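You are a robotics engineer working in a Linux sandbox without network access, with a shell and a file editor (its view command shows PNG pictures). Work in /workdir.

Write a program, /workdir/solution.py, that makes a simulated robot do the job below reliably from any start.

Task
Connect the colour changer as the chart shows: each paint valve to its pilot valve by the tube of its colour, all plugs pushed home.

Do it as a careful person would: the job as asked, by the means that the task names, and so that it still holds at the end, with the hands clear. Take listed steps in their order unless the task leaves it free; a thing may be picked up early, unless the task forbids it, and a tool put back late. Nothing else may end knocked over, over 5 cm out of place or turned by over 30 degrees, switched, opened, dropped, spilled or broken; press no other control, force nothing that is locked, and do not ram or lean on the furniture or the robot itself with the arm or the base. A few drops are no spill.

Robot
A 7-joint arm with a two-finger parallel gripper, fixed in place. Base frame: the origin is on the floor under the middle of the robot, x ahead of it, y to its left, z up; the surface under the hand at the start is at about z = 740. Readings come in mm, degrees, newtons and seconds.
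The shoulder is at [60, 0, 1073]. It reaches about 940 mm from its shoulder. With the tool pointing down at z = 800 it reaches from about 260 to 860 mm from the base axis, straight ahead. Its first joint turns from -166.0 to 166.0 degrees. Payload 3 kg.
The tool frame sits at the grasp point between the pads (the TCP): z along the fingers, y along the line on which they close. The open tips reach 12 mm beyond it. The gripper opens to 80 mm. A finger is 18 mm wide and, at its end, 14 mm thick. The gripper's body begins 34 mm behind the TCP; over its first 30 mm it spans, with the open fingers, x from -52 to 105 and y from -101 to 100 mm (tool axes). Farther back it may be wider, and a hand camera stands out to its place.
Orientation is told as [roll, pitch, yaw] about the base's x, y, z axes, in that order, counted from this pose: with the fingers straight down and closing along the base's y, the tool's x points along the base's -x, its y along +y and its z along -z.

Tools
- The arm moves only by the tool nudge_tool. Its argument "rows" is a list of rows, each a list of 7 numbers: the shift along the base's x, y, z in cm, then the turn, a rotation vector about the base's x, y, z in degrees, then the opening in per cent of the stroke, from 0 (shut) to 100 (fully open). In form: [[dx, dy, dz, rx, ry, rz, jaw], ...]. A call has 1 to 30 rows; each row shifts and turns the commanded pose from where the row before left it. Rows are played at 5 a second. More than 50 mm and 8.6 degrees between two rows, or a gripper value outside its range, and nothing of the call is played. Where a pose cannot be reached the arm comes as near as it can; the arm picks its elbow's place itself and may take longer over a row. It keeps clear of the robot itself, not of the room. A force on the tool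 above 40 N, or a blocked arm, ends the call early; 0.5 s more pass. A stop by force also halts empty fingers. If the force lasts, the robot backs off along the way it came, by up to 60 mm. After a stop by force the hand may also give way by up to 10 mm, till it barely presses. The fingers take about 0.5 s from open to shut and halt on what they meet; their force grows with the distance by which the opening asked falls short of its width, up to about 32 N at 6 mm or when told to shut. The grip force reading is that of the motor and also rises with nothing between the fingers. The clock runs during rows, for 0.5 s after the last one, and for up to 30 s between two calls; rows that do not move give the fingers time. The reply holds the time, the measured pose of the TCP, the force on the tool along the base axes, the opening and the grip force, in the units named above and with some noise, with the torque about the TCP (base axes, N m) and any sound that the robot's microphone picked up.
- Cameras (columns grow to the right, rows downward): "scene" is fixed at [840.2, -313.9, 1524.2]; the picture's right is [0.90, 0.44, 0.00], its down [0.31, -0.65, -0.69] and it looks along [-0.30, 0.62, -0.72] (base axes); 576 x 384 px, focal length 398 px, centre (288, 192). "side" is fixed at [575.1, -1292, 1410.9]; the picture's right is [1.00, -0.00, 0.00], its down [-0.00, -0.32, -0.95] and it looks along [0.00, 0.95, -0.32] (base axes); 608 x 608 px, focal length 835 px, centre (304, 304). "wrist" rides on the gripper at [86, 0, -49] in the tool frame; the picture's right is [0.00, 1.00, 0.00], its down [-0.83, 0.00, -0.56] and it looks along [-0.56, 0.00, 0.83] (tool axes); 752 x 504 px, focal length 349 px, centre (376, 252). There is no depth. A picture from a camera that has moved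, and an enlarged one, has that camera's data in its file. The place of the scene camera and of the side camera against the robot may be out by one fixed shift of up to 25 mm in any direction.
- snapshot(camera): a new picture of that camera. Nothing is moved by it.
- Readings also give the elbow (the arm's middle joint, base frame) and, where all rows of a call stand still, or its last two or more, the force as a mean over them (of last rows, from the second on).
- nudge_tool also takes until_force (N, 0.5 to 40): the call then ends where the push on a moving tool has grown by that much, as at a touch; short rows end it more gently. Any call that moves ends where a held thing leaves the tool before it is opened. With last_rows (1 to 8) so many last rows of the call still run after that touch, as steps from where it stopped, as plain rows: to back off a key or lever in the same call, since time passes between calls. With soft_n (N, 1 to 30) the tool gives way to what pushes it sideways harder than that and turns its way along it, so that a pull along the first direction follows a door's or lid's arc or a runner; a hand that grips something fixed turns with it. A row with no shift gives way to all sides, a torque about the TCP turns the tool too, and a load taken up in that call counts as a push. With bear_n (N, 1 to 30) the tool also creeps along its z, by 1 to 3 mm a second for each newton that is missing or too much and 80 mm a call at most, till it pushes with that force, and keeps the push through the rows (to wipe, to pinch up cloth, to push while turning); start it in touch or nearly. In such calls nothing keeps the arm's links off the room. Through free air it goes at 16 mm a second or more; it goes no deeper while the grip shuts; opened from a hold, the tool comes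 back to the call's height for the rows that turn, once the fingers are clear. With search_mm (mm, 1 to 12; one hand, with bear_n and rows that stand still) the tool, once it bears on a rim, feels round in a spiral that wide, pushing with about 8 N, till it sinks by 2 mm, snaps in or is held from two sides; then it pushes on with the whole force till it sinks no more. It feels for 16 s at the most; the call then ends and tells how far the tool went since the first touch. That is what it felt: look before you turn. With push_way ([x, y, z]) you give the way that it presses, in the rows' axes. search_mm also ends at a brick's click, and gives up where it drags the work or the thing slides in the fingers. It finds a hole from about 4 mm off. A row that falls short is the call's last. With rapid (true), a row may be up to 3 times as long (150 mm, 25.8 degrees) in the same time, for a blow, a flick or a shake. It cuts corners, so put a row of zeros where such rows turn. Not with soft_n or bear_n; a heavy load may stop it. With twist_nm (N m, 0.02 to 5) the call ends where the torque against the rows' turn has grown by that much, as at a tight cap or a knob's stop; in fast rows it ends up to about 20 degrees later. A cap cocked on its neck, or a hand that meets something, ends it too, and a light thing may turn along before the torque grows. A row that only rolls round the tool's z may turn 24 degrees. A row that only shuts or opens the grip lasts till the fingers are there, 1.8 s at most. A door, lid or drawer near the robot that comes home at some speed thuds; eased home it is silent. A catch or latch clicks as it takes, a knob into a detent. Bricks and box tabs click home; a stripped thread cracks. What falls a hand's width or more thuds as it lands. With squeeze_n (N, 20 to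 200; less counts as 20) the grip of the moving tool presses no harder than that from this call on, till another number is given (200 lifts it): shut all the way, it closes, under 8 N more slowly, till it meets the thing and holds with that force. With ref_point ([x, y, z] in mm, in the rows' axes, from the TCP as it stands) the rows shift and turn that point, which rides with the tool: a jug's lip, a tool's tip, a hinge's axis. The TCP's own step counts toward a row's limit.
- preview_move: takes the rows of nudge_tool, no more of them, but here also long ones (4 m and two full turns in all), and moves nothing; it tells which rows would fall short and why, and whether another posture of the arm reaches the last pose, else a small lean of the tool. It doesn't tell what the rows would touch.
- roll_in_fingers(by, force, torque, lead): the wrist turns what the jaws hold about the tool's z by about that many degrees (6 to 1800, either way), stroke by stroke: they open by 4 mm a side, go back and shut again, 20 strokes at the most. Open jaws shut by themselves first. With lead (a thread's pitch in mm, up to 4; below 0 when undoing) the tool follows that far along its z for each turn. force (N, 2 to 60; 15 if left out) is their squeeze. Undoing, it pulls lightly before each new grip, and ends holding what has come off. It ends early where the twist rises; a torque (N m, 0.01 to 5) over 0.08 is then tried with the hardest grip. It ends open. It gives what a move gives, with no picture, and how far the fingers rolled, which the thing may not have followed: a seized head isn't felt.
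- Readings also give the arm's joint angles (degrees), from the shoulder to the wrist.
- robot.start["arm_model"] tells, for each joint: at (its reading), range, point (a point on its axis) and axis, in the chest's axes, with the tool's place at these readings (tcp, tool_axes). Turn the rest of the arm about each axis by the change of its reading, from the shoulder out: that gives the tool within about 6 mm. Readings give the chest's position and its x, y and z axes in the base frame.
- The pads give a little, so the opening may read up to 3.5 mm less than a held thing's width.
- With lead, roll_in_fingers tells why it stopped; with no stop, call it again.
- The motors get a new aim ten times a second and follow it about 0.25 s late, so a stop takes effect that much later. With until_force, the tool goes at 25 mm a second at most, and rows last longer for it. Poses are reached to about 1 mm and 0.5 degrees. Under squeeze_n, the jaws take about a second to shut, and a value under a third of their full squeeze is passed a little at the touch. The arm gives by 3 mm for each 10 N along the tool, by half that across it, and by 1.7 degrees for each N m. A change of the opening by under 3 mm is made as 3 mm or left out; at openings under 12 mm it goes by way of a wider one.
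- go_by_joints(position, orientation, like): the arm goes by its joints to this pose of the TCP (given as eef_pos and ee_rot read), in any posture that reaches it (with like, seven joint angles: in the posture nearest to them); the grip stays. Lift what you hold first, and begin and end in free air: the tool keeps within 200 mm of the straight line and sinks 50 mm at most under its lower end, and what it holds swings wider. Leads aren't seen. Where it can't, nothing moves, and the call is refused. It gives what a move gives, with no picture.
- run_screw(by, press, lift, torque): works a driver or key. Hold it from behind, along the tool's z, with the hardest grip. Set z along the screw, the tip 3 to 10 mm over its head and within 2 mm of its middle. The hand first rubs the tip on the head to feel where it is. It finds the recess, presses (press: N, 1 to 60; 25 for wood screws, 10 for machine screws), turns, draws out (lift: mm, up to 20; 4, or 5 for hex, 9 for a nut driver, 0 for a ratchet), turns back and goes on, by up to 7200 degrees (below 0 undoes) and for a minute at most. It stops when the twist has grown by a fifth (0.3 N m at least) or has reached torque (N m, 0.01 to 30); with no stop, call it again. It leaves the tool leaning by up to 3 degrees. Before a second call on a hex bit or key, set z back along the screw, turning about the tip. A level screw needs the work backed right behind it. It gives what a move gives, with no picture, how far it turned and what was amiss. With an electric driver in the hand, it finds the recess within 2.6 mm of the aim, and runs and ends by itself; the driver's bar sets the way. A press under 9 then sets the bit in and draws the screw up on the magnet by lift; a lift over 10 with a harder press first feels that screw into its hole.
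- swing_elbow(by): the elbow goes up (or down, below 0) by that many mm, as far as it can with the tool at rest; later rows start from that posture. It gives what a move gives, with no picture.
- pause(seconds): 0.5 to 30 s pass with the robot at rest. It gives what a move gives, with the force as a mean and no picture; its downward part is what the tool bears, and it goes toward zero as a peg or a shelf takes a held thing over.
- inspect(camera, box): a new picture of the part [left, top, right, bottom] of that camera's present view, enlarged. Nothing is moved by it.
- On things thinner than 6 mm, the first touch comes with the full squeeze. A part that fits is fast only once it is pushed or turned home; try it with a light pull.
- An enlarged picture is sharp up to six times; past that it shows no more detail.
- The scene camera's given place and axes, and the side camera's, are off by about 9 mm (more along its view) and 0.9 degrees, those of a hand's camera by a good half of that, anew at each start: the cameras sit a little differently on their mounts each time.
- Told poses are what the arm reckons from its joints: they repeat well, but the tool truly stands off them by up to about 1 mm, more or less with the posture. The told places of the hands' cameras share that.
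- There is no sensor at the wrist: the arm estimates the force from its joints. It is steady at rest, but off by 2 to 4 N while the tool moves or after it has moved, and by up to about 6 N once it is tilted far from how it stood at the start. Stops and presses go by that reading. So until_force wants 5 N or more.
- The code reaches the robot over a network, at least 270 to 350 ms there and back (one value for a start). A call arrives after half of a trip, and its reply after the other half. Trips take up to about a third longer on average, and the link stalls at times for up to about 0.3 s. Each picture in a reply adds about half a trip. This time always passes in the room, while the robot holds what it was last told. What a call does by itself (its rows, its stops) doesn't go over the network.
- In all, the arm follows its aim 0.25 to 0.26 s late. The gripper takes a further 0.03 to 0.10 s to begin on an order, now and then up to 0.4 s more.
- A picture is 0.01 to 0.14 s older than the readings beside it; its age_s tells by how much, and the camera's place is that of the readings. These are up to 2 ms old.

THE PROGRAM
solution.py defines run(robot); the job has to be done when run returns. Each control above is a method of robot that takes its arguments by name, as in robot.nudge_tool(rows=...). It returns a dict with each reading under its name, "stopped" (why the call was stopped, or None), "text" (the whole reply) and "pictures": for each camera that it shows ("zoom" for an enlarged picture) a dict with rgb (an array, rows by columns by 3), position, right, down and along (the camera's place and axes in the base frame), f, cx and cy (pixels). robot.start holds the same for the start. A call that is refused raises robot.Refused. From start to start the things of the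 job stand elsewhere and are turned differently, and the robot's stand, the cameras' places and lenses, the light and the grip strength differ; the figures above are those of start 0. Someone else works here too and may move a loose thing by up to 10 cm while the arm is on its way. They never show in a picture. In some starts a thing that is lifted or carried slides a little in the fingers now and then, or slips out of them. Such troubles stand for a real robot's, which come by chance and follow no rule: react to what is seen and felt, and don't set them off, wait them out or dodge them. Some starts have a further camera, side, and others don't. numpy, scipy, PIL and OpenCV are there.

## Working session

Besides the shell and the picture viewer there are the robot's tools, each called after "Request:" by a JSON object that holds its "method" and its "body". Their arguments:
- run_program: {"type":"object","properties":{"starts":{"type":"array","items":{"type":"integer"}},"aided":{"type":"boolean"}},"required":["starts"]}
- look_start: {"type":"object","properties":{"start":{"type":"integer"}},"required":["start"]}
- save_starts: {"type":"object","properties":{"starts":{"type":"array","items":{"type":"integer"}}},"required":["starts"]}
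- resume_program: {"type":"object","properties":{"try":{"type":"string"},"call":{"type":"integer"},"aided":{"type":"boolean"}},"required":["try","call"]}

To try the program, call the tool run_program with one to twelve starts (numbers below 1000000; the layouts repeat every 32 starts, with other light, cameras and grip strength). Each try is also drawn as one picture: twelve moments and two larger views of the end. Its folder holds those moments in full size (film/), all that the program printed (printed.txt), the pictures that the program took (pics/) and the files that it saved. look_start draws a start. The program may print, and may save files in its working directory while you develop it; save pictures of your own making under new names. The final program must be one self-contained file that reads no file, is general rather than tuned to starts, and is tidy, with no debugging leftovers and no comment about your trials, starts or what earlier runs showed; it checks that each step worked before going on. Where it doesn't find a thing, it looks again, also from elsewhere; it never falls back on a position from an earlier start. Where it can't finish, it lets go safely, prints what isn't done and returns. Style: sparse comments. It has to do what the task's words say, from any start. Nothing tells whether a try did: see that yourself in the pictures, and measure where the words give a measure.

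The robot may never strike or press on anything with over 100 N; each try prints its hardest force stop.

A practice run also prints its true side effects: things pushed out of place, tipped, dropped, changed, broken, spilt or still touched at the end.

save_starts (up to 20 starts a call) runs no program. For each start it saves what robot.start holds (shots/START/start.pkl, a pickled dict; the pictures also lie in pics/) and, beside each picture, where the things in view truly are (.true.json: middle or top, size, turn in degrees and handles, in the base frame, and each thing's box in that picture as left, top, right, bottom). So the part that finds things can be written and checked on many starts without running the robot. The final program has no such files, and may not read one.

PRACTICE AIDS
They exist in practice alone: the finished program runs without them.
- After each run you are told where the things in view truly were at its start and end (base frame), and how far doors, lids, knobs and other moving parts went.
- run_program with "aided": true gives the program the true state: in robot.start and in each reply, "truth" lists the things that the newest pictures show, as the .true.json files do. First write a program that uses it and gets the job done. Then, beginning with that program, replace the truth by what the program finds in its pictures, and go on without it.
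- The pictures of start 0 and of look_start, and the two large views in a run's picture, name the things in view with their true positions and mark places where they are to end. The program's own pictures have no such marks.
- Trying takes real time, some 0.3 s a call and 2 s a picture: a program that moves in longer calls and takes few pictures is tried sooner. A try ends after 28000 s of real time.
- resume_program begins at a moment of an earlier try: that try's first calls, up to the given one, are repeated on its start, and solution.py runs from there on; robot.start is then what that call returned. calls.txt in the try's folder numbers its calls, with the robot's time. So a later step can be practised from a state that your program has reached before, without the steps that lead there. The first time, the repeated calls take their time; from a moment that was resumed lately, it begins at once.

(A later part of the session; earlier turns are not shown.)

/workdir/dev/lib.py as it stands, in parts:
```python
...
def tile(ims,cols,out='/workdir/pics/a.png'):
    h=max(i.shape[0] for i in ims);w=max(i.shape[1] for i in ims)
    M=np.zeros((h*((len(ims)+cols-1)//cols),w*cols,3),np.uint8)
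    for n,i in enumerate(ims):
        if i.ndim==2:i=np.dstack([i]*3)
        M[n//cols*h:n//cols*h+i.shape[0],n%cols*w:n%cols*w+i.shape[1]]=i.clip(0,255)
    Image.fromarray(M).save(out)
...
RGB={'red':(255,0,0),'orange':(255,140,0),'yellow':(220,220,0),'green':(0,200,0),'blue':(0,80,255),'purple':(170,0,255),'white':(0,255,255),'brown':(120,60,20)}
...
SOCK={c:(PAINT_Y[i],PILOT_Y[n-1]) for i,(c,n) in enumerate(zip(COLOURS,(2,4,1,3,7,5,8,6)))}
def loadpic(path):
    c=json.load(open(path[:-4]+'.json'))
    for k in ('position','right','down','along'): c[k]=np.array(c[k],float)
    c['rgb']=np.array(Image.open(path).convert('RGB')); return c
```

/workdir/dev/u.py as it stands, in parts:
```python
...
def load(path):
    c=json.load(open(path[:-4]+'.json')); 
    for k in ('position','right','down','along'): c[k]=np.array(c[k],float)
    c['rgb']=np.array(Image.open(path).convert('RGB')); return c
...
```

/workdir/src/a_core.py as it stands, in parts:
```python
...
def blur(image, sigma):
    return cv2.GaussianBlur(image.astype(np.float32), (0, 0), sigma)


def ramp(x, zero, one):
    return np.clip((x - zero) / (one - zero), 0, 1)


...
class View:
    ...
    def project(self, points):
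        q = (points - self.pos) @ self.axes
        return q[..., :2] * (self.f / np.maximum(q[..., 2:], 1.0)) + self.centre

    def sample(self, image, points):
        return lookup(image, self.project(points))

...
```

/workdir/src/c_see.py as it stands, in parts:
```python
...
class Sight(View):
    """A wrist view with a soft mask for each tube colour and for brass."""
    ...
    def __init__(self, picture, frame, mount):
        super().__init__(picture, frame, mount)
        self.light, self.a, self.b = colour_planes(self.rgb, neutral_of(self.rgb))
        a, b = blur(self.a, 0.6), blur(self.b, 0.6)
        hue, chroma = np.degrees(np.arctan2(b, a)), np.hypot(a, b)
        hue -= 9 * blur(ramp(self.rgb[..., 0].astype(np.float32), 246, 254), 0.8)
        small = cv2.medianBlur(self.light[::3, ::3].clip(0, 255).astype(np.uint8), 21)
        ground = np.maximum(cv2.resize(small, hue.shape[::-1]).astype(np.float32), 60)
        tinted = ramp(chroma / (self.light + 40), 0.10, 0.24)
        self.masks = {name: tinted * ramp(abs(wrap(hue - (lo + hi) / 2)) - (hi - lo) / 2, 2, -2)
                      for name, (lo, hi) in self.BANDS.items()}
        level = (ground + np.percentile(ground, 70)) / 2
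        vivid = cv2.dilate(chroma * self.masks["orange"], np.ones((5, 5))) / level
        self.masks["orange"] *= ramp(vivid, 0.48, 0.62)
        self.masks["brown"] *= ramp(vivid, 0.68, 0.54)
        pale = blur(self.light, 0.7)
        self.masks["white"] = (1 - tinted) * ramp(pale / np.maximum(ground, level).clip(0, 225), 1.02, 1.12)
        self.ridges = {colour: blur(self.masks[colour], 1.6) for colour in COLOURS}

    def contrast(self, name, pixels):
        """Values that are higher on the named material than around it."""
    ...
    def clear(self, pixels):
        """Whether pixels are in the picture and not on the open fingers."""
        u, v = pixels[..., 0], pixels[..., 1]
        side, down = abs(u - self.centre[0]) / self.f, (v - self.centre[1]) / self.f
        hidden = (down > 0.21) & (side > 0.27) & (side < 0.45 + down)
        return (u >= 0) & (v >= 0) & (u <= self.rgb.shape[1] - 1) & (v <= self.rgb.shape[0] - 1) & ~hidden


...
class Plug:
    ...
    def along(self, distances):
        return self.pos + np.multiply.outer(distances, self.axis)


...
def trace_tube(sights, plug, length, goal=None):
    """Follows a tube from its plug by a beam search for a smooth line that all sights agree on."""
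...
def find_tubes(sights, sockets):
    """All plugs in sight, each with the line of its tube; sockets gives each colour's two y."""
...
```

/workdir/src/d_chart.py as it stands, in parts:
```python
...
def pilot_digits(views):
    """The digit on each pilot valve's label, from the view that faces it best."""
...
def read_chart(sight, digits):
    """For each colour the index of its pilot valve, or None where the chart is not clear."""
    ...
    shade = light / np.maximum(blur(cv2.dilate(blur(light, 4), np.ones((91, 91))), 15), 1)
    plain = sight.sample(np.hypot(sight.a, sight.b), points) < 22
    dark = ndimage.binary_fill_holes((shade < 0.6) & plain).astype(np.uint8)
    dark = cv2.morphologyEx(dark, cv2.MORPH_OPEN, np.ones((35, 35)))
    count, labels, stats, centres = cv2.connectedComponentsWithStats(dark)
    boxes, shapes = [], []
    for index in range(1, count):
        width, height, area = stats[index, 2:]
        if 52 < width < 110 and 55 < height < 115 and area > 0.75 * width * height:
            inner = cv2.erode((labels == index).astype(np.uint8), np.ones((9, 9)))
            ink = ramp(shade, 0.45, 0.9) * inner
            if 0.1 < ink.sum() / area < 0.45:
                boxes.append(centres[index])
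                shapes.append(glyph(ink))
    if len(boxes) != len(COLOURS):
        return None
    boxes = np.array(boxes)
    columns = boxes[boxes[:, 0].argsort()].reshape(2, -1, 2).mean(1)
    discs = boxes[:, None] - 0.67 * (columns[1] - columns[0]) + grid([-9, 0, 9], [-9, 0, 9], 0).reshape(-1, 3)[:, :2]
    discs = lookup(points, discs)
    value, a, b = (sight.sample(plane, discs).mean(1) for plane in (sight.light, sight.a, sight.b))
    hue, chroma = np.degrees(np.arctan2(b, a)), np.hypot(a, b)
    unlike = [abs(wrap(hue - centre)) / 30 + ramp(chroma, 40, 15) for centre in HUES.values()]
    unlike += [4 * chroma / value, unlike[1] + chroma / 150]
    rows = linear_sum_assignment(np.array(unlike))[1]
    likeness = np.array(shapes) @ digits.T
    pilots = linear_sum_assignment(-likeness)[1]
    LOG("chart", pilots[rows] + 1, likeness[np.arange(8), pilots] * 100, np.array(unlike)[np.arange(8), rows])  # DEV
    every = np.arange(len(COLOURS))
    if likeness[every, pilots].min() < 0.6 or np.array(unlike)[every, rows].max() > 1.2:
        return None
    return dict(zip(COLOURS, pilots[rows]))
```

View /workdir/start0/pics/000_scene.png

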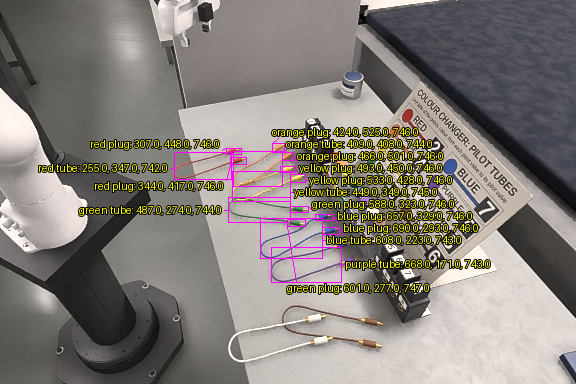

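```bash
cd /workdir/dev && cat > t6.py <<'E'
from lib import *
ims=[]
for f in sorted(glob.glob('../runs/008*/*data.pkl'))+glob.glob('../runs/007_start[05]/*data.pkl'):
    d=pickle.load(open(f,'rb'))
    ims.append(d[2][6]['rgb'])
tile(ims,2)
E
python3 t6.py
```

```text
(no output)
```

View /workdir/pics/a.png

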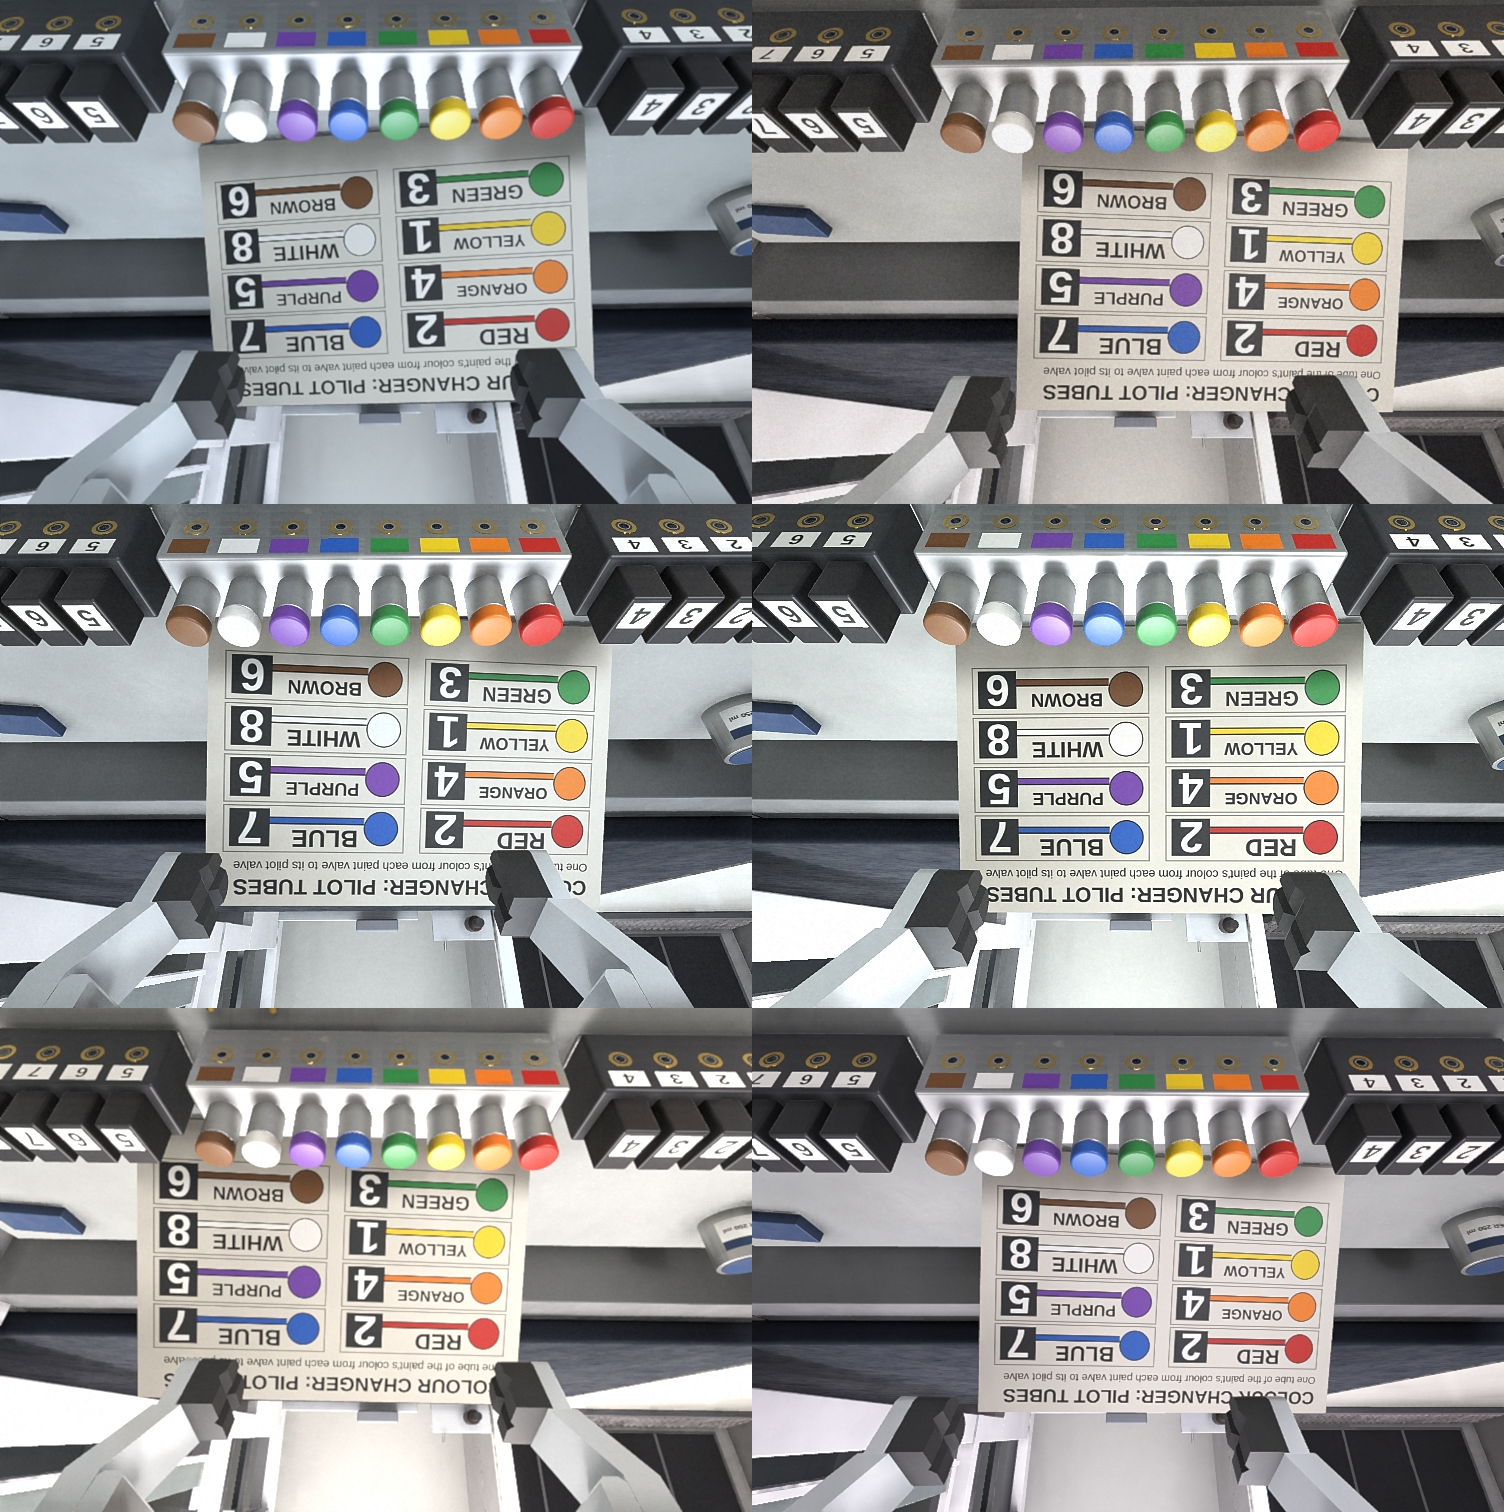

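```bash
cd /workdir/dev && cat > t6.py <<'E'
from lib import *
ims=[]
for f in sorted(glob.glob('../runs/008*/*data.pkl'))+glob.glob('../runs/007_start[05]/*data.pkl'):
    d=pickle.load(open(f,'rb'))
    sight=Sight(d[2][6],d[0],d[1])
    y, up = np.meshgrid(np.arange(320, -320, -0.5), np.arange(340, 10, -0.5))
    points = np.stack([98 + up * np.sin(np.pi / 6), y, up * np.cos(np.pi / 6)], -1)
    light = sight.sample(sight.light, points)
    shade = light / np.maximum(blur(cv2.dilate(blur(light, 4), np.ones((91, 91))), 15), 1)
    plain = sight.sample(np.hypot(sight.a, sight.b), points) < 22
    dark = ndimage.binary_fill_holes((shade < 0.6) & plain).astype(np.uint8)
    dark = cv2.morphologyEx(dark, cv2.MORPH_OPEN, np.ones((35, 35)))
    im=sight.sample(sight.rgb,points); im[dark>0,2]=255
    ims.append(cv2.resize(im,None,fx=.6,fy=.6))
    count, labels, stats, centres = cv2.connectedComponentsWithStats(dark)
    print(stats[1:].tolist())
tile(ims,2)
E
python3 t6.py
```

```text
[[0, 0, 93, 56, 4926], [868, 0, 184, 242, 24277], [227, 2, 136, 171, 15977], [978, 70, 302, 194, 35853], [0, 98, 196, 166, 26090], [501, 180, 74, 72, 5224], [872, 265, 69, 69, 4640], [506, 276, 74, 72, 5223], [0, 293, 203, 119, 14858], [983, 292, 297, 119, 25230], [1229, 293, 51, 35, 1785], [0, 294, 61, 40, 2357], [876, 357, 69, 69, 4626], [510, 372, 75, 72, 5213], [880, 449, 69, 70, 4686], [515, 468, 74, 73, 5247], [818, 563, 145, 48, 6023], [30, 605, 36, 37, 1331], [1213, 605, 36, 36, 1295], [127, 606, 56, 54, 2583], [1098, 607, 55, 53, 2496]]
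[[0, 0, 123, 68, 7365], [179, 0, 189, 141, 19491], [886, 6, 394, 264, 42823], [994, 68, 286, 109, 17343], [0, 123, 113, 148, 14839], [386, 181, 71, 72, 5052], [763, 187, 77, 75, 5685], [383, 277, 70, 72, 5010], [759, 286, 78, 76, 5784], [880, 297, 400, 121, 27304], [0, 298, 107, 119, 11379], [1152, 299, 46, 35, 1610], [379, 373, 71, 72, 5008], [755, 386, 77, 76, 5710], [375, 469, 71, 73, 5103], [750, 486, 78, 76, 5792], [817, 568, 38, 39, 1473], [26, 599, 37, 37, 1366], [117, 601, 64, 59, 3093], [1210, 601, 36, 36, 1295], [1094, 602, 60, 58, 2855]]
[[0, 0, 124, 51, 5358], [935, 0, 345, 261, 54755], [276, 67, 122, 116, 11444], [0, 96, 158, 167, 21575], [447, 188, 76, 76, 5717], [847, 194, 82, 79, 6428], [444, 288, 77, 77, 5784], [0, 291, 152, 120, 11933], [972, 290, 308, 121, 23069], [843, 298, 82, 80, 6469], [441, 389, 76, 76, 5676], [579, 401, 61, 62, 3506], [839, 402, 82, 80, 6401], [437, 490, 77, 77, 5786], [575, 503, 62, 63, 3591], [834, 506, 84, 81, 6586], [39, 604, 37, 38, 1403], [1217, 604, 38, 38, 1438], [134, 606, 59, 54, 2639], [1102, 606, 57, 54, 2628]]
[[0, 0, 108, 63, 5367], [192, 0, 171, 151, 19236], [925, 0, 355, 265, 38617], [1099, 72, 181, 82, 11136], [0, 106, 176, 159, 22379], [862, 180, 76, 75, 5586], [477, 182, 77, 75, 5690], [863, 278, 76, 75, 5648], [479, 281, 76, 76, 5706], [0, 292, 178, 120, 18385], [983, 292, 297, 119, 28816], [864, 377, 76, 74, 5581], [480, 380, 77, 75, 5673], [617, 386, 60, 60, 3336], [865, 475, 76, 74, 5612], [481, 479, 77, 75, 5718], [26, 602, 38, 38, 1438], [1219, 603, 36, 36, 1296], [122, 604, 59, 56, 2749], [183, 610, 37, 44, 1623], [1101, 628, 53, 32, 1568]]
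[[0, 0, 109, 22, 2355], [932, 17, 137, 144, 15309], [256, 46, 125, 119, 11984], [1168, 78, 112, 74, 7479], [0, 94, 255, 106, 14666], [0, 167, 320, 106, 22343], [625, 193, 78, 76, 5874], [1034, 197, 82, 79, 6403], [1165, 205, 115, 68, 7350], [622, 295, 78, 77, 5918], [1030, 301, 84, 80, 6549], [1162, 301, 118, 122, 11818], [0, 302, 69, 42, 2614], [0, 302, 317, 121, 18845], [619, 398, 79, 76, 5893], [1028, 407, 83, 79, 6497], [616, 500, 79, 78, 6088], [1025, 512, 84, 79, 6540], [1082, 597, 72, 63, 3470], [128, 602, 69, 58, 3141]]
[[6, 0, 230, 80, 15034], [274, 0, 127, 103, 11190], [945, 0, 186, 130, 17051], [1084, 87, 196, 75, 11289], [0, 116, 176, 167, 23606], [939, 151, 341, 130, 23755], [445, 179, 71, 70, 4903], [818, 184, 76, 73, 5494], [442, 273, 70, 71, 4881], [814, 281, 76, 74, 5573], [933, 307, 347, 123, 32330], [0, 308, 168, 122, 12825], [0, 310, 33, 37, 1210], [438, 367, 70, 70, 4864], [810, 379, 76, 74, 5536], [434, 462, 71, 70, 4885], [805, 477, 77, 74, 5603], [25, 584, 177, 76, 11348], [1091, 584, 187, 76, 11808]]
```

View /workdir/pics/a.png

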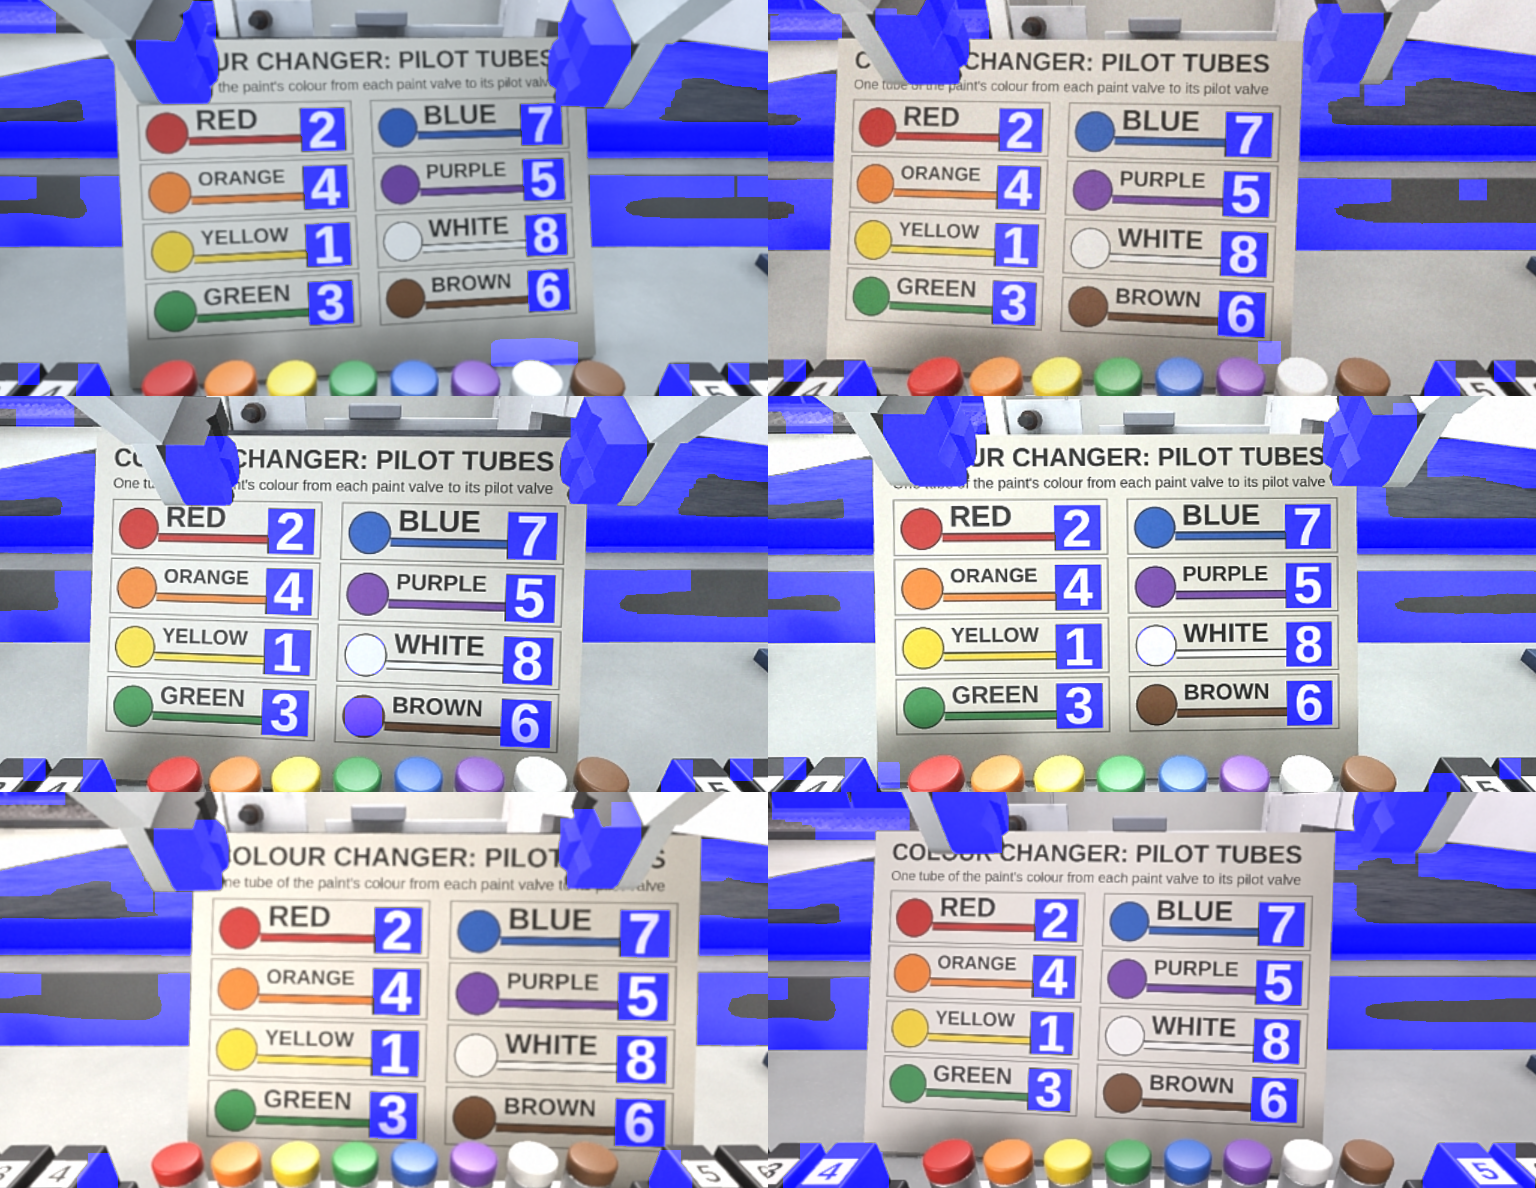

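```bash
cd /workdir/dev && python3 - <<'E'
import re
p='../src/d_chart.py';s=open(p).read()
s=s.replace("if 52 < width < 110 and 55 < height < 115 and area > 0.75 * width * height:","if 58 < width < 110 and 58 < height < 115 and area > 0.85 * width * height and centres[index, 1] < 595:")
s=s.replace("4 * chroma / value,","4 * chroma / (value + 1),")
open(p,'w').write(s)
E
cat > t6.py <<'E'
from lib import *
for f in sorted(glob.glob('../runs/008*/*data.pkl'))+glob.glob('../runs/007_start[05]/*data.pkl'):
    d=pickle.load(open(f,'rb'))
    V=[Sight(loadpic(p),d[0],d[1]) for p in sorted(glob.glob(os.path.dirname(f)+'/pics/*wrist.png'))[1:8]]
    print(read_chart(Sight(d[2][6],d[0],d[1]),pilot_digits(V)) is not None)
d=pickle.load(open(glob.glob('../runs/007_start0/*data.pkl')[0],'rb'))
ims=[]
for i in (3,4,1):
    v=Sight(d[2][i],d[0],d[1])
    ims+=[v.rgb,np.dstack([v.masks['orange'],v.masks['yellow'],v.masks['brown']])*255]
tile(ims,2)
E
python3 t6.py
```

```text
False
chart [2 4 1 3 7 5 8 6] [98.  96.1 98.5 92.4 97.7 97.  97.2 97.1] [0.1 0.  0.  0.  0.2 0.2 0.  0.4]
True
chart [2 4 1 3 7 5 8 6] [98.3 97.8 98.2 98.3 97.8 98.4 98.7 95.4] [0.  0.  0.  0.  0.1 0.2 0.  0.4]
TrueTraceback (most recent call last):
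  File "/workdir/dev/t6.py", line 5, in <module>
    print(read_chart(Sight(d[2][6],d[0],d[1]),pilot_digits(V)) is not None)
                                              ~~~~~~~~~~~~^^^
  File "/workdir/src/d_chart.py", line 22, in pilot_digits
    raise GiveUp("a pilot valve's label was not seen")
lib.GiveUp: a pilot valve's label was not seen
```

View /workdir/pics/a.png

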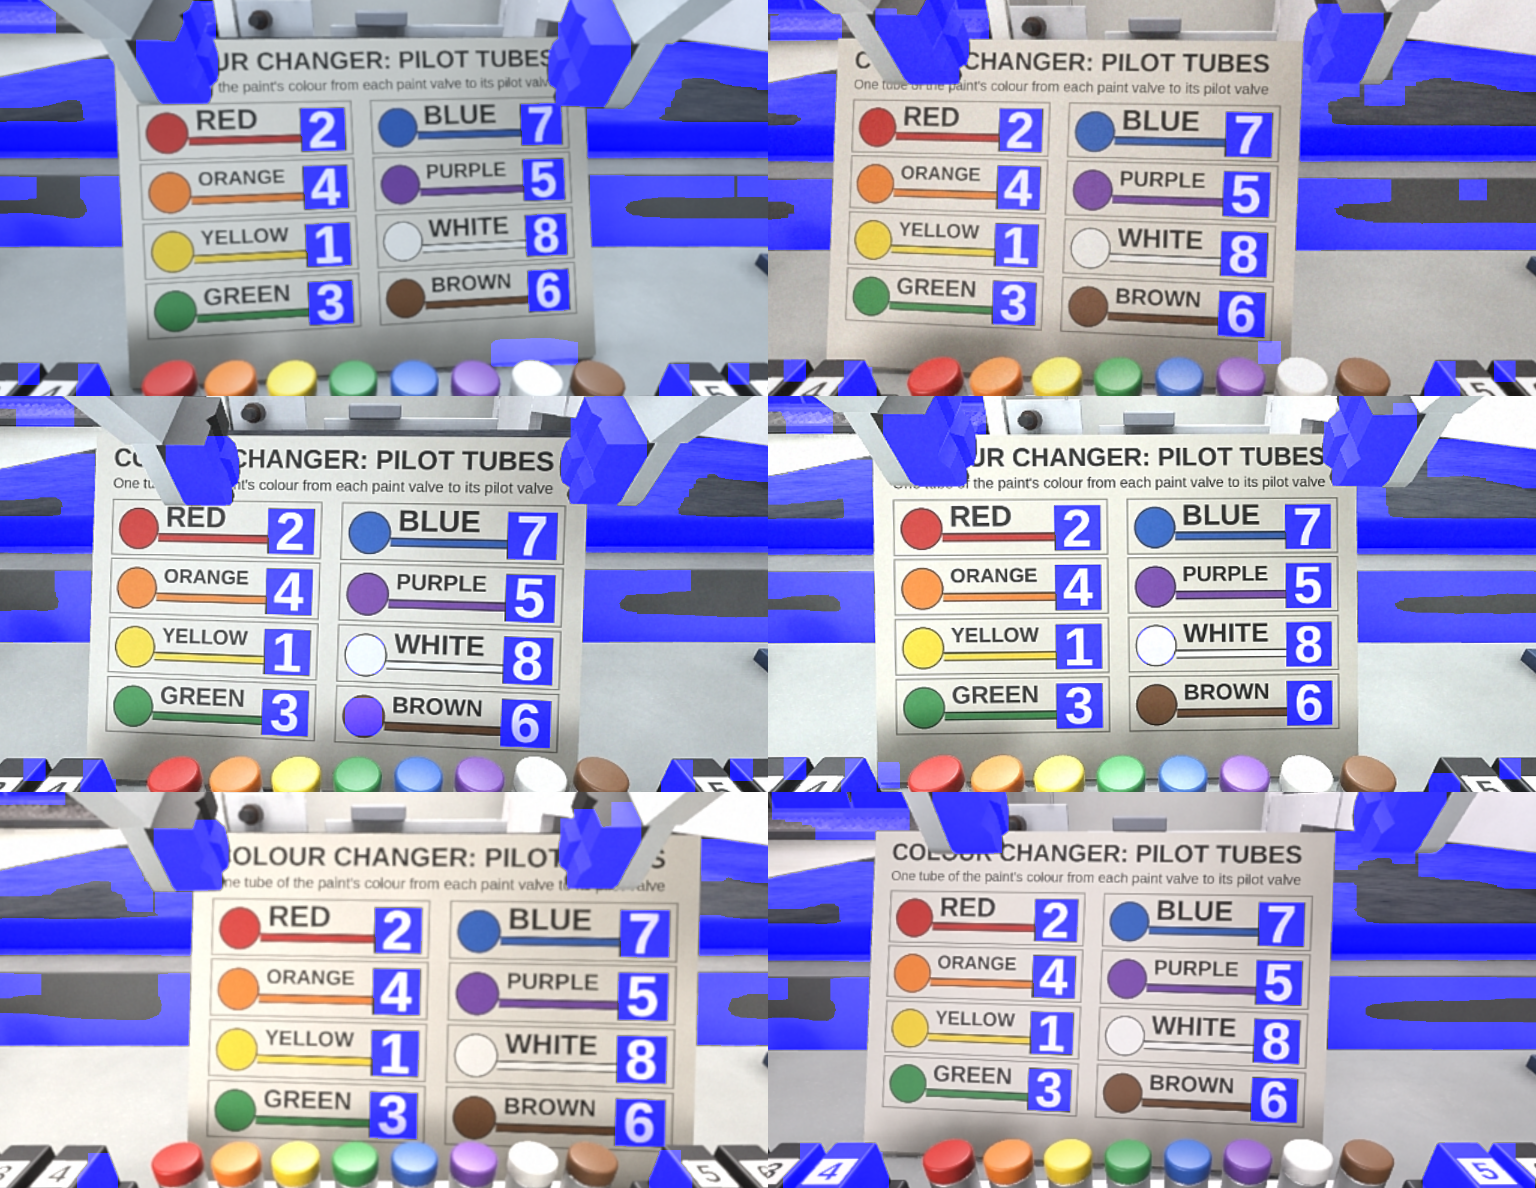

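```bash
cd /workdir/dev && cat > t6.py <<'E'
from lib import *
d=pickle.load(open(glob.glob('../runs/007_start0/*data.pkl')[0],'rb'))
ims=[]
for i in (3,4,1):
    v=Sight(d[2][i],d[0],d[1])
    ims+=[v.rgb,np.dstack([v.masks['orange'],v.masks['yellow'],v.masks['brown']])*255]
tile(ims,2)
E
python3 t6.py
```

```text
(no output)
```

View /workdir/pics/a.png

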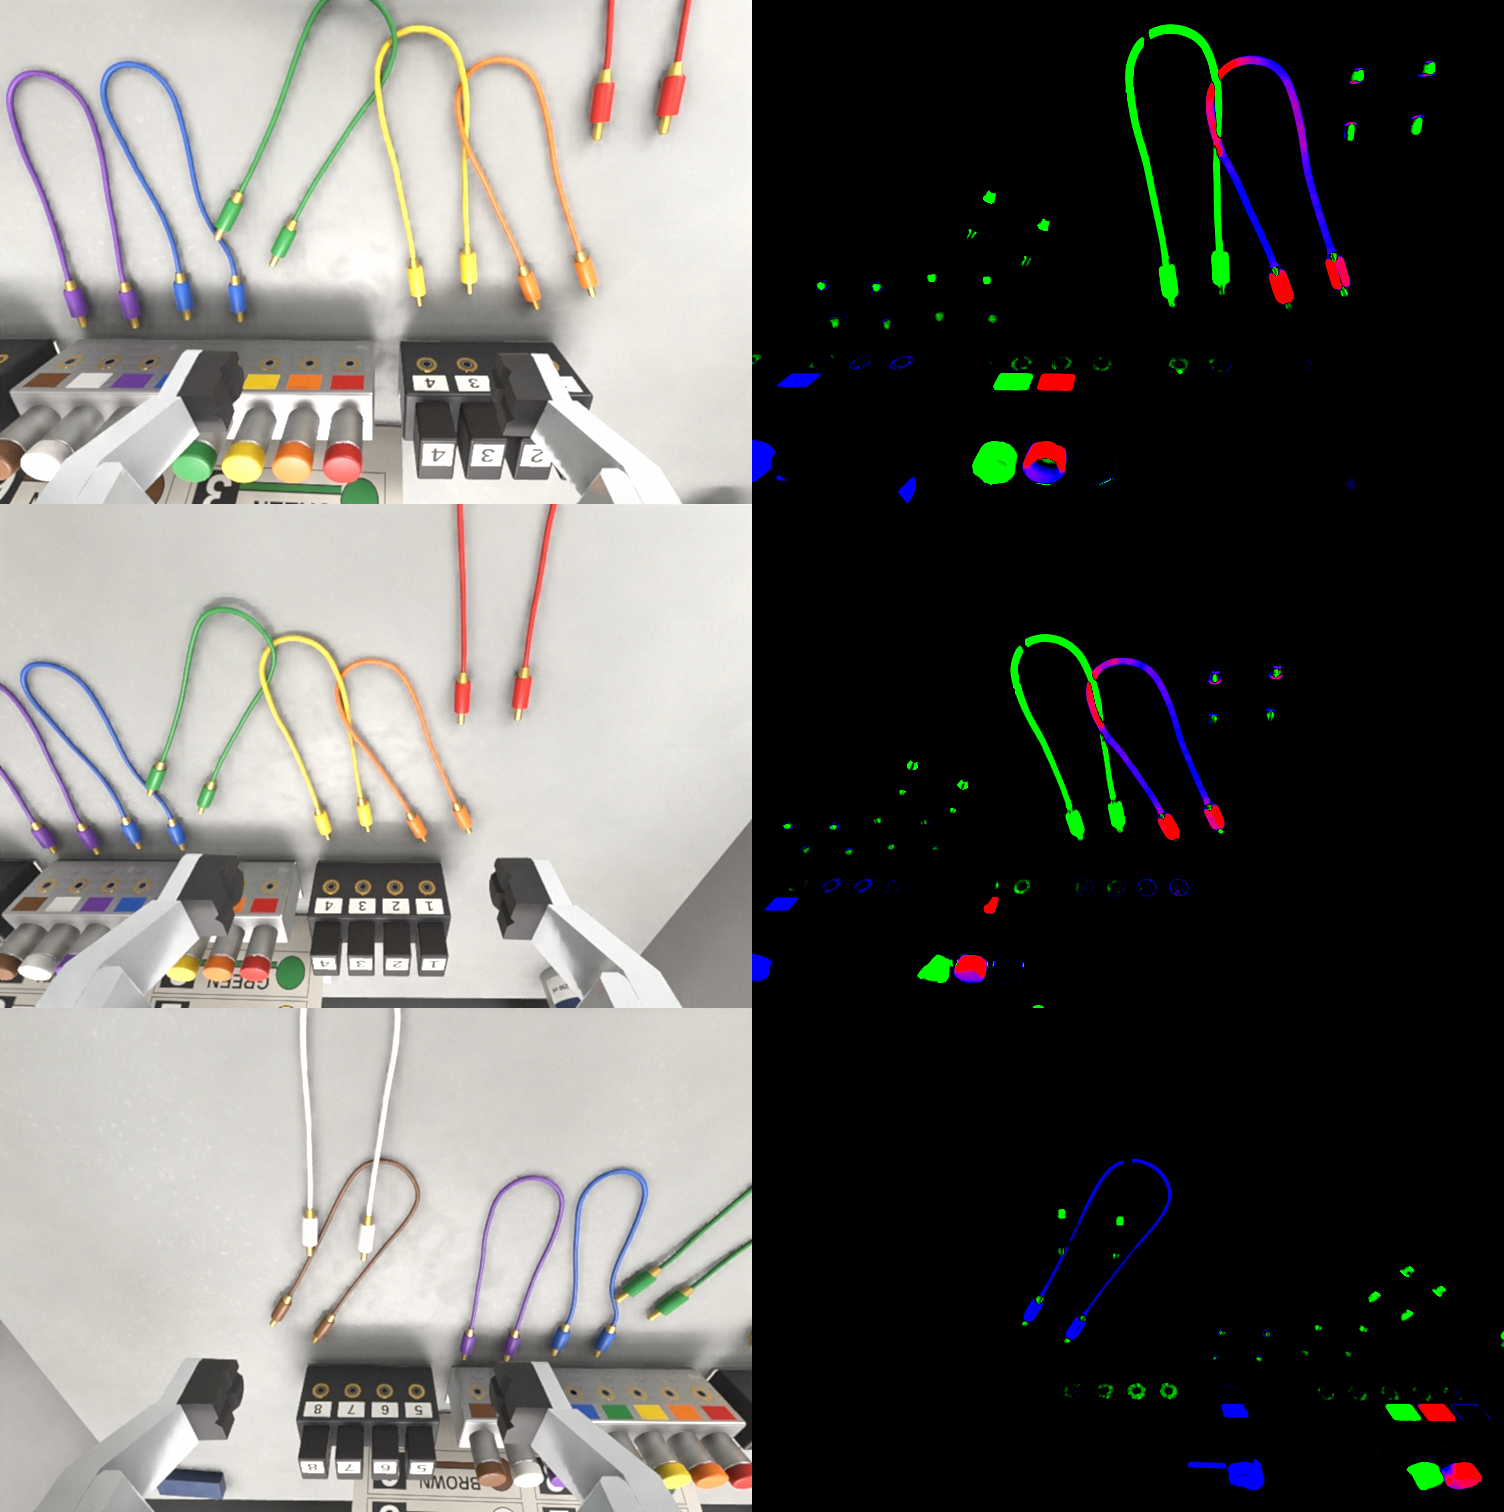

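```bash
cd /workdir/dev && cat > t6.py <<'E'
from lib import *
ims=[]
for f in sorted(glob.glob('../runs/008*/*data.pkl'))+glob.glob('../runs/007_start[05]/*data.pkl'):
    d=pickle.load(open(f,'rb'));V=[Sight(p,d[0],d[1]) for p in d[2][:6]]
    plugs=find_tubes(V,SOCK)
    im=np.full((500,500,3),255,np.uint8)
    for v in V:
        v.ridges['orange']=v.ridges['brown']=blur(np.maximum(v.masks['orange'],v.masks['brown']),1.6)
    for c in ('orange','brown'):
        p=[p for p in plugs if p.colour==c][0]
        tube=trace_tube(V,p,360,p.mate.along(-22))[0]
        for v in V:
            small = cv2.medianBlur(v.light[::3, ::3].clip(0, 255).astype(np.uint8), 21)
            ground = np.maximum(cv2.resize(small, v.light.shape[::-1]).astype(np.float32), 60)
            level = (ground + np.percentile(ground, 70)) / 2
            ch=np.hypot(blur(v.a,.6),blur(v.b,.6)); red=blur(v.light+2/3*v.a,.6)
            for pts,r in ((tube,1),(np.vstack([q.along(np.arange(-9,10,3.)) for q in (p,p.mate)]),3)):
                pts=pts[v.clear(v.project(pts))]
                for a,b in zip(v.sample(ch/level,pts),v.sample(red/level,pts)):
                    cv2.circle(im,(int(a*400),int(500-b*300)),r,RGB[c] if c=='orange' else (0,0,200),1)
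    im[::30,::4]=0;im[::4,::40]=0; im[200]=0
    ims.append(im)
tile(ims,3)
E
python3 t6.py
```

```text
(no output)
```

View /workdir/pics/a.png

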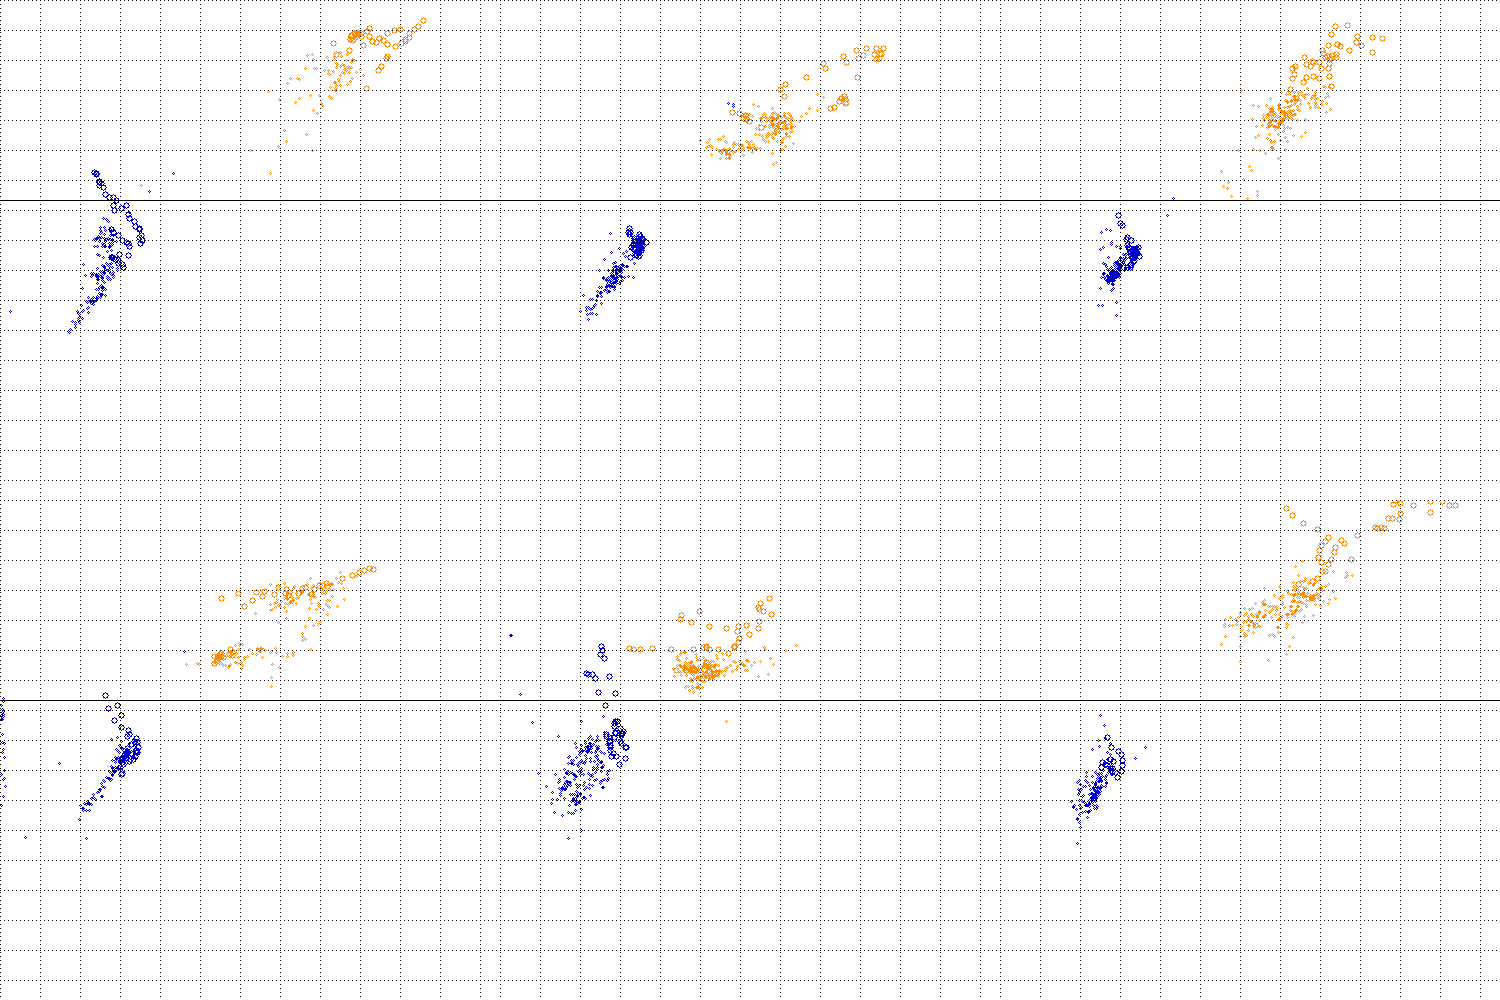

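```bash
cd /workdir/dev && python3 - <<'E'
p='../src/c_see.py';s=open(p).read()
s=s.replace('''        vivid = cv2.dilate(chroma * self.masks["orange"], np.ones((5, 5))) / level
        self.masks["orange"] *= ramp(vivid, 0.48, 0.62)
        self.masks["brown"] *= ramp(vivid, 0.68, 0.54)
        pale = blur(self.light, 0.7)
''','''        pale = blur(self.light, 0.7)
        vivid = cv2.dilate((1.25 * chroma + 0.4 * pale) * self.masks["orange"], np.ones((5, 5))) / level
        self.masks["orange"] *= ramp(vivid, 0.74, 0.86)
        self.masks["brown"] *= ramp(vivid, 0.92, 0.80)
''')
open(p,'w').write(s)
E
head -13 t5.py > t5b.py; mv t5b.py t5.py; python3 t5.py
```

```text
../runs/008_start12/0034_data.pkl 16 0.5127894878387451 3.5028154850006104
../runs/008_start18/0030_data.pkl 16 0.616889476776123 2.8810696601867676
../runs/008_start25/0030_data.pkl 16 0.4301924705505371 2.828096866607666
../runs/008_start6/0032_data.pkl 16 0.42244696617126465 3.5563247203826904
../runs/007_start0/0028_data.pkl 16 0.38999366760253906 3.6189839839935303
  brown [ -59.6 -282.     5.3  -30.1   -2.8] [84.5 71.1 60.9] 73 
  brown [ -83.8 -323.5    5.   -30.9   -2.4] [76.7 64.6 69.8] 73 
../runs/007_start5/0028_data.pkl 16 0.38770341873168945 3.3790571689605713
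  brown [  -3.4 -361.1    5.2   22.8   -2.1] [79.9 63.5 81.8] 73 
  brown [  15.7 -403.6    6.5   24.7   -0.3] [60.7 66.4 74.1] 73 
```

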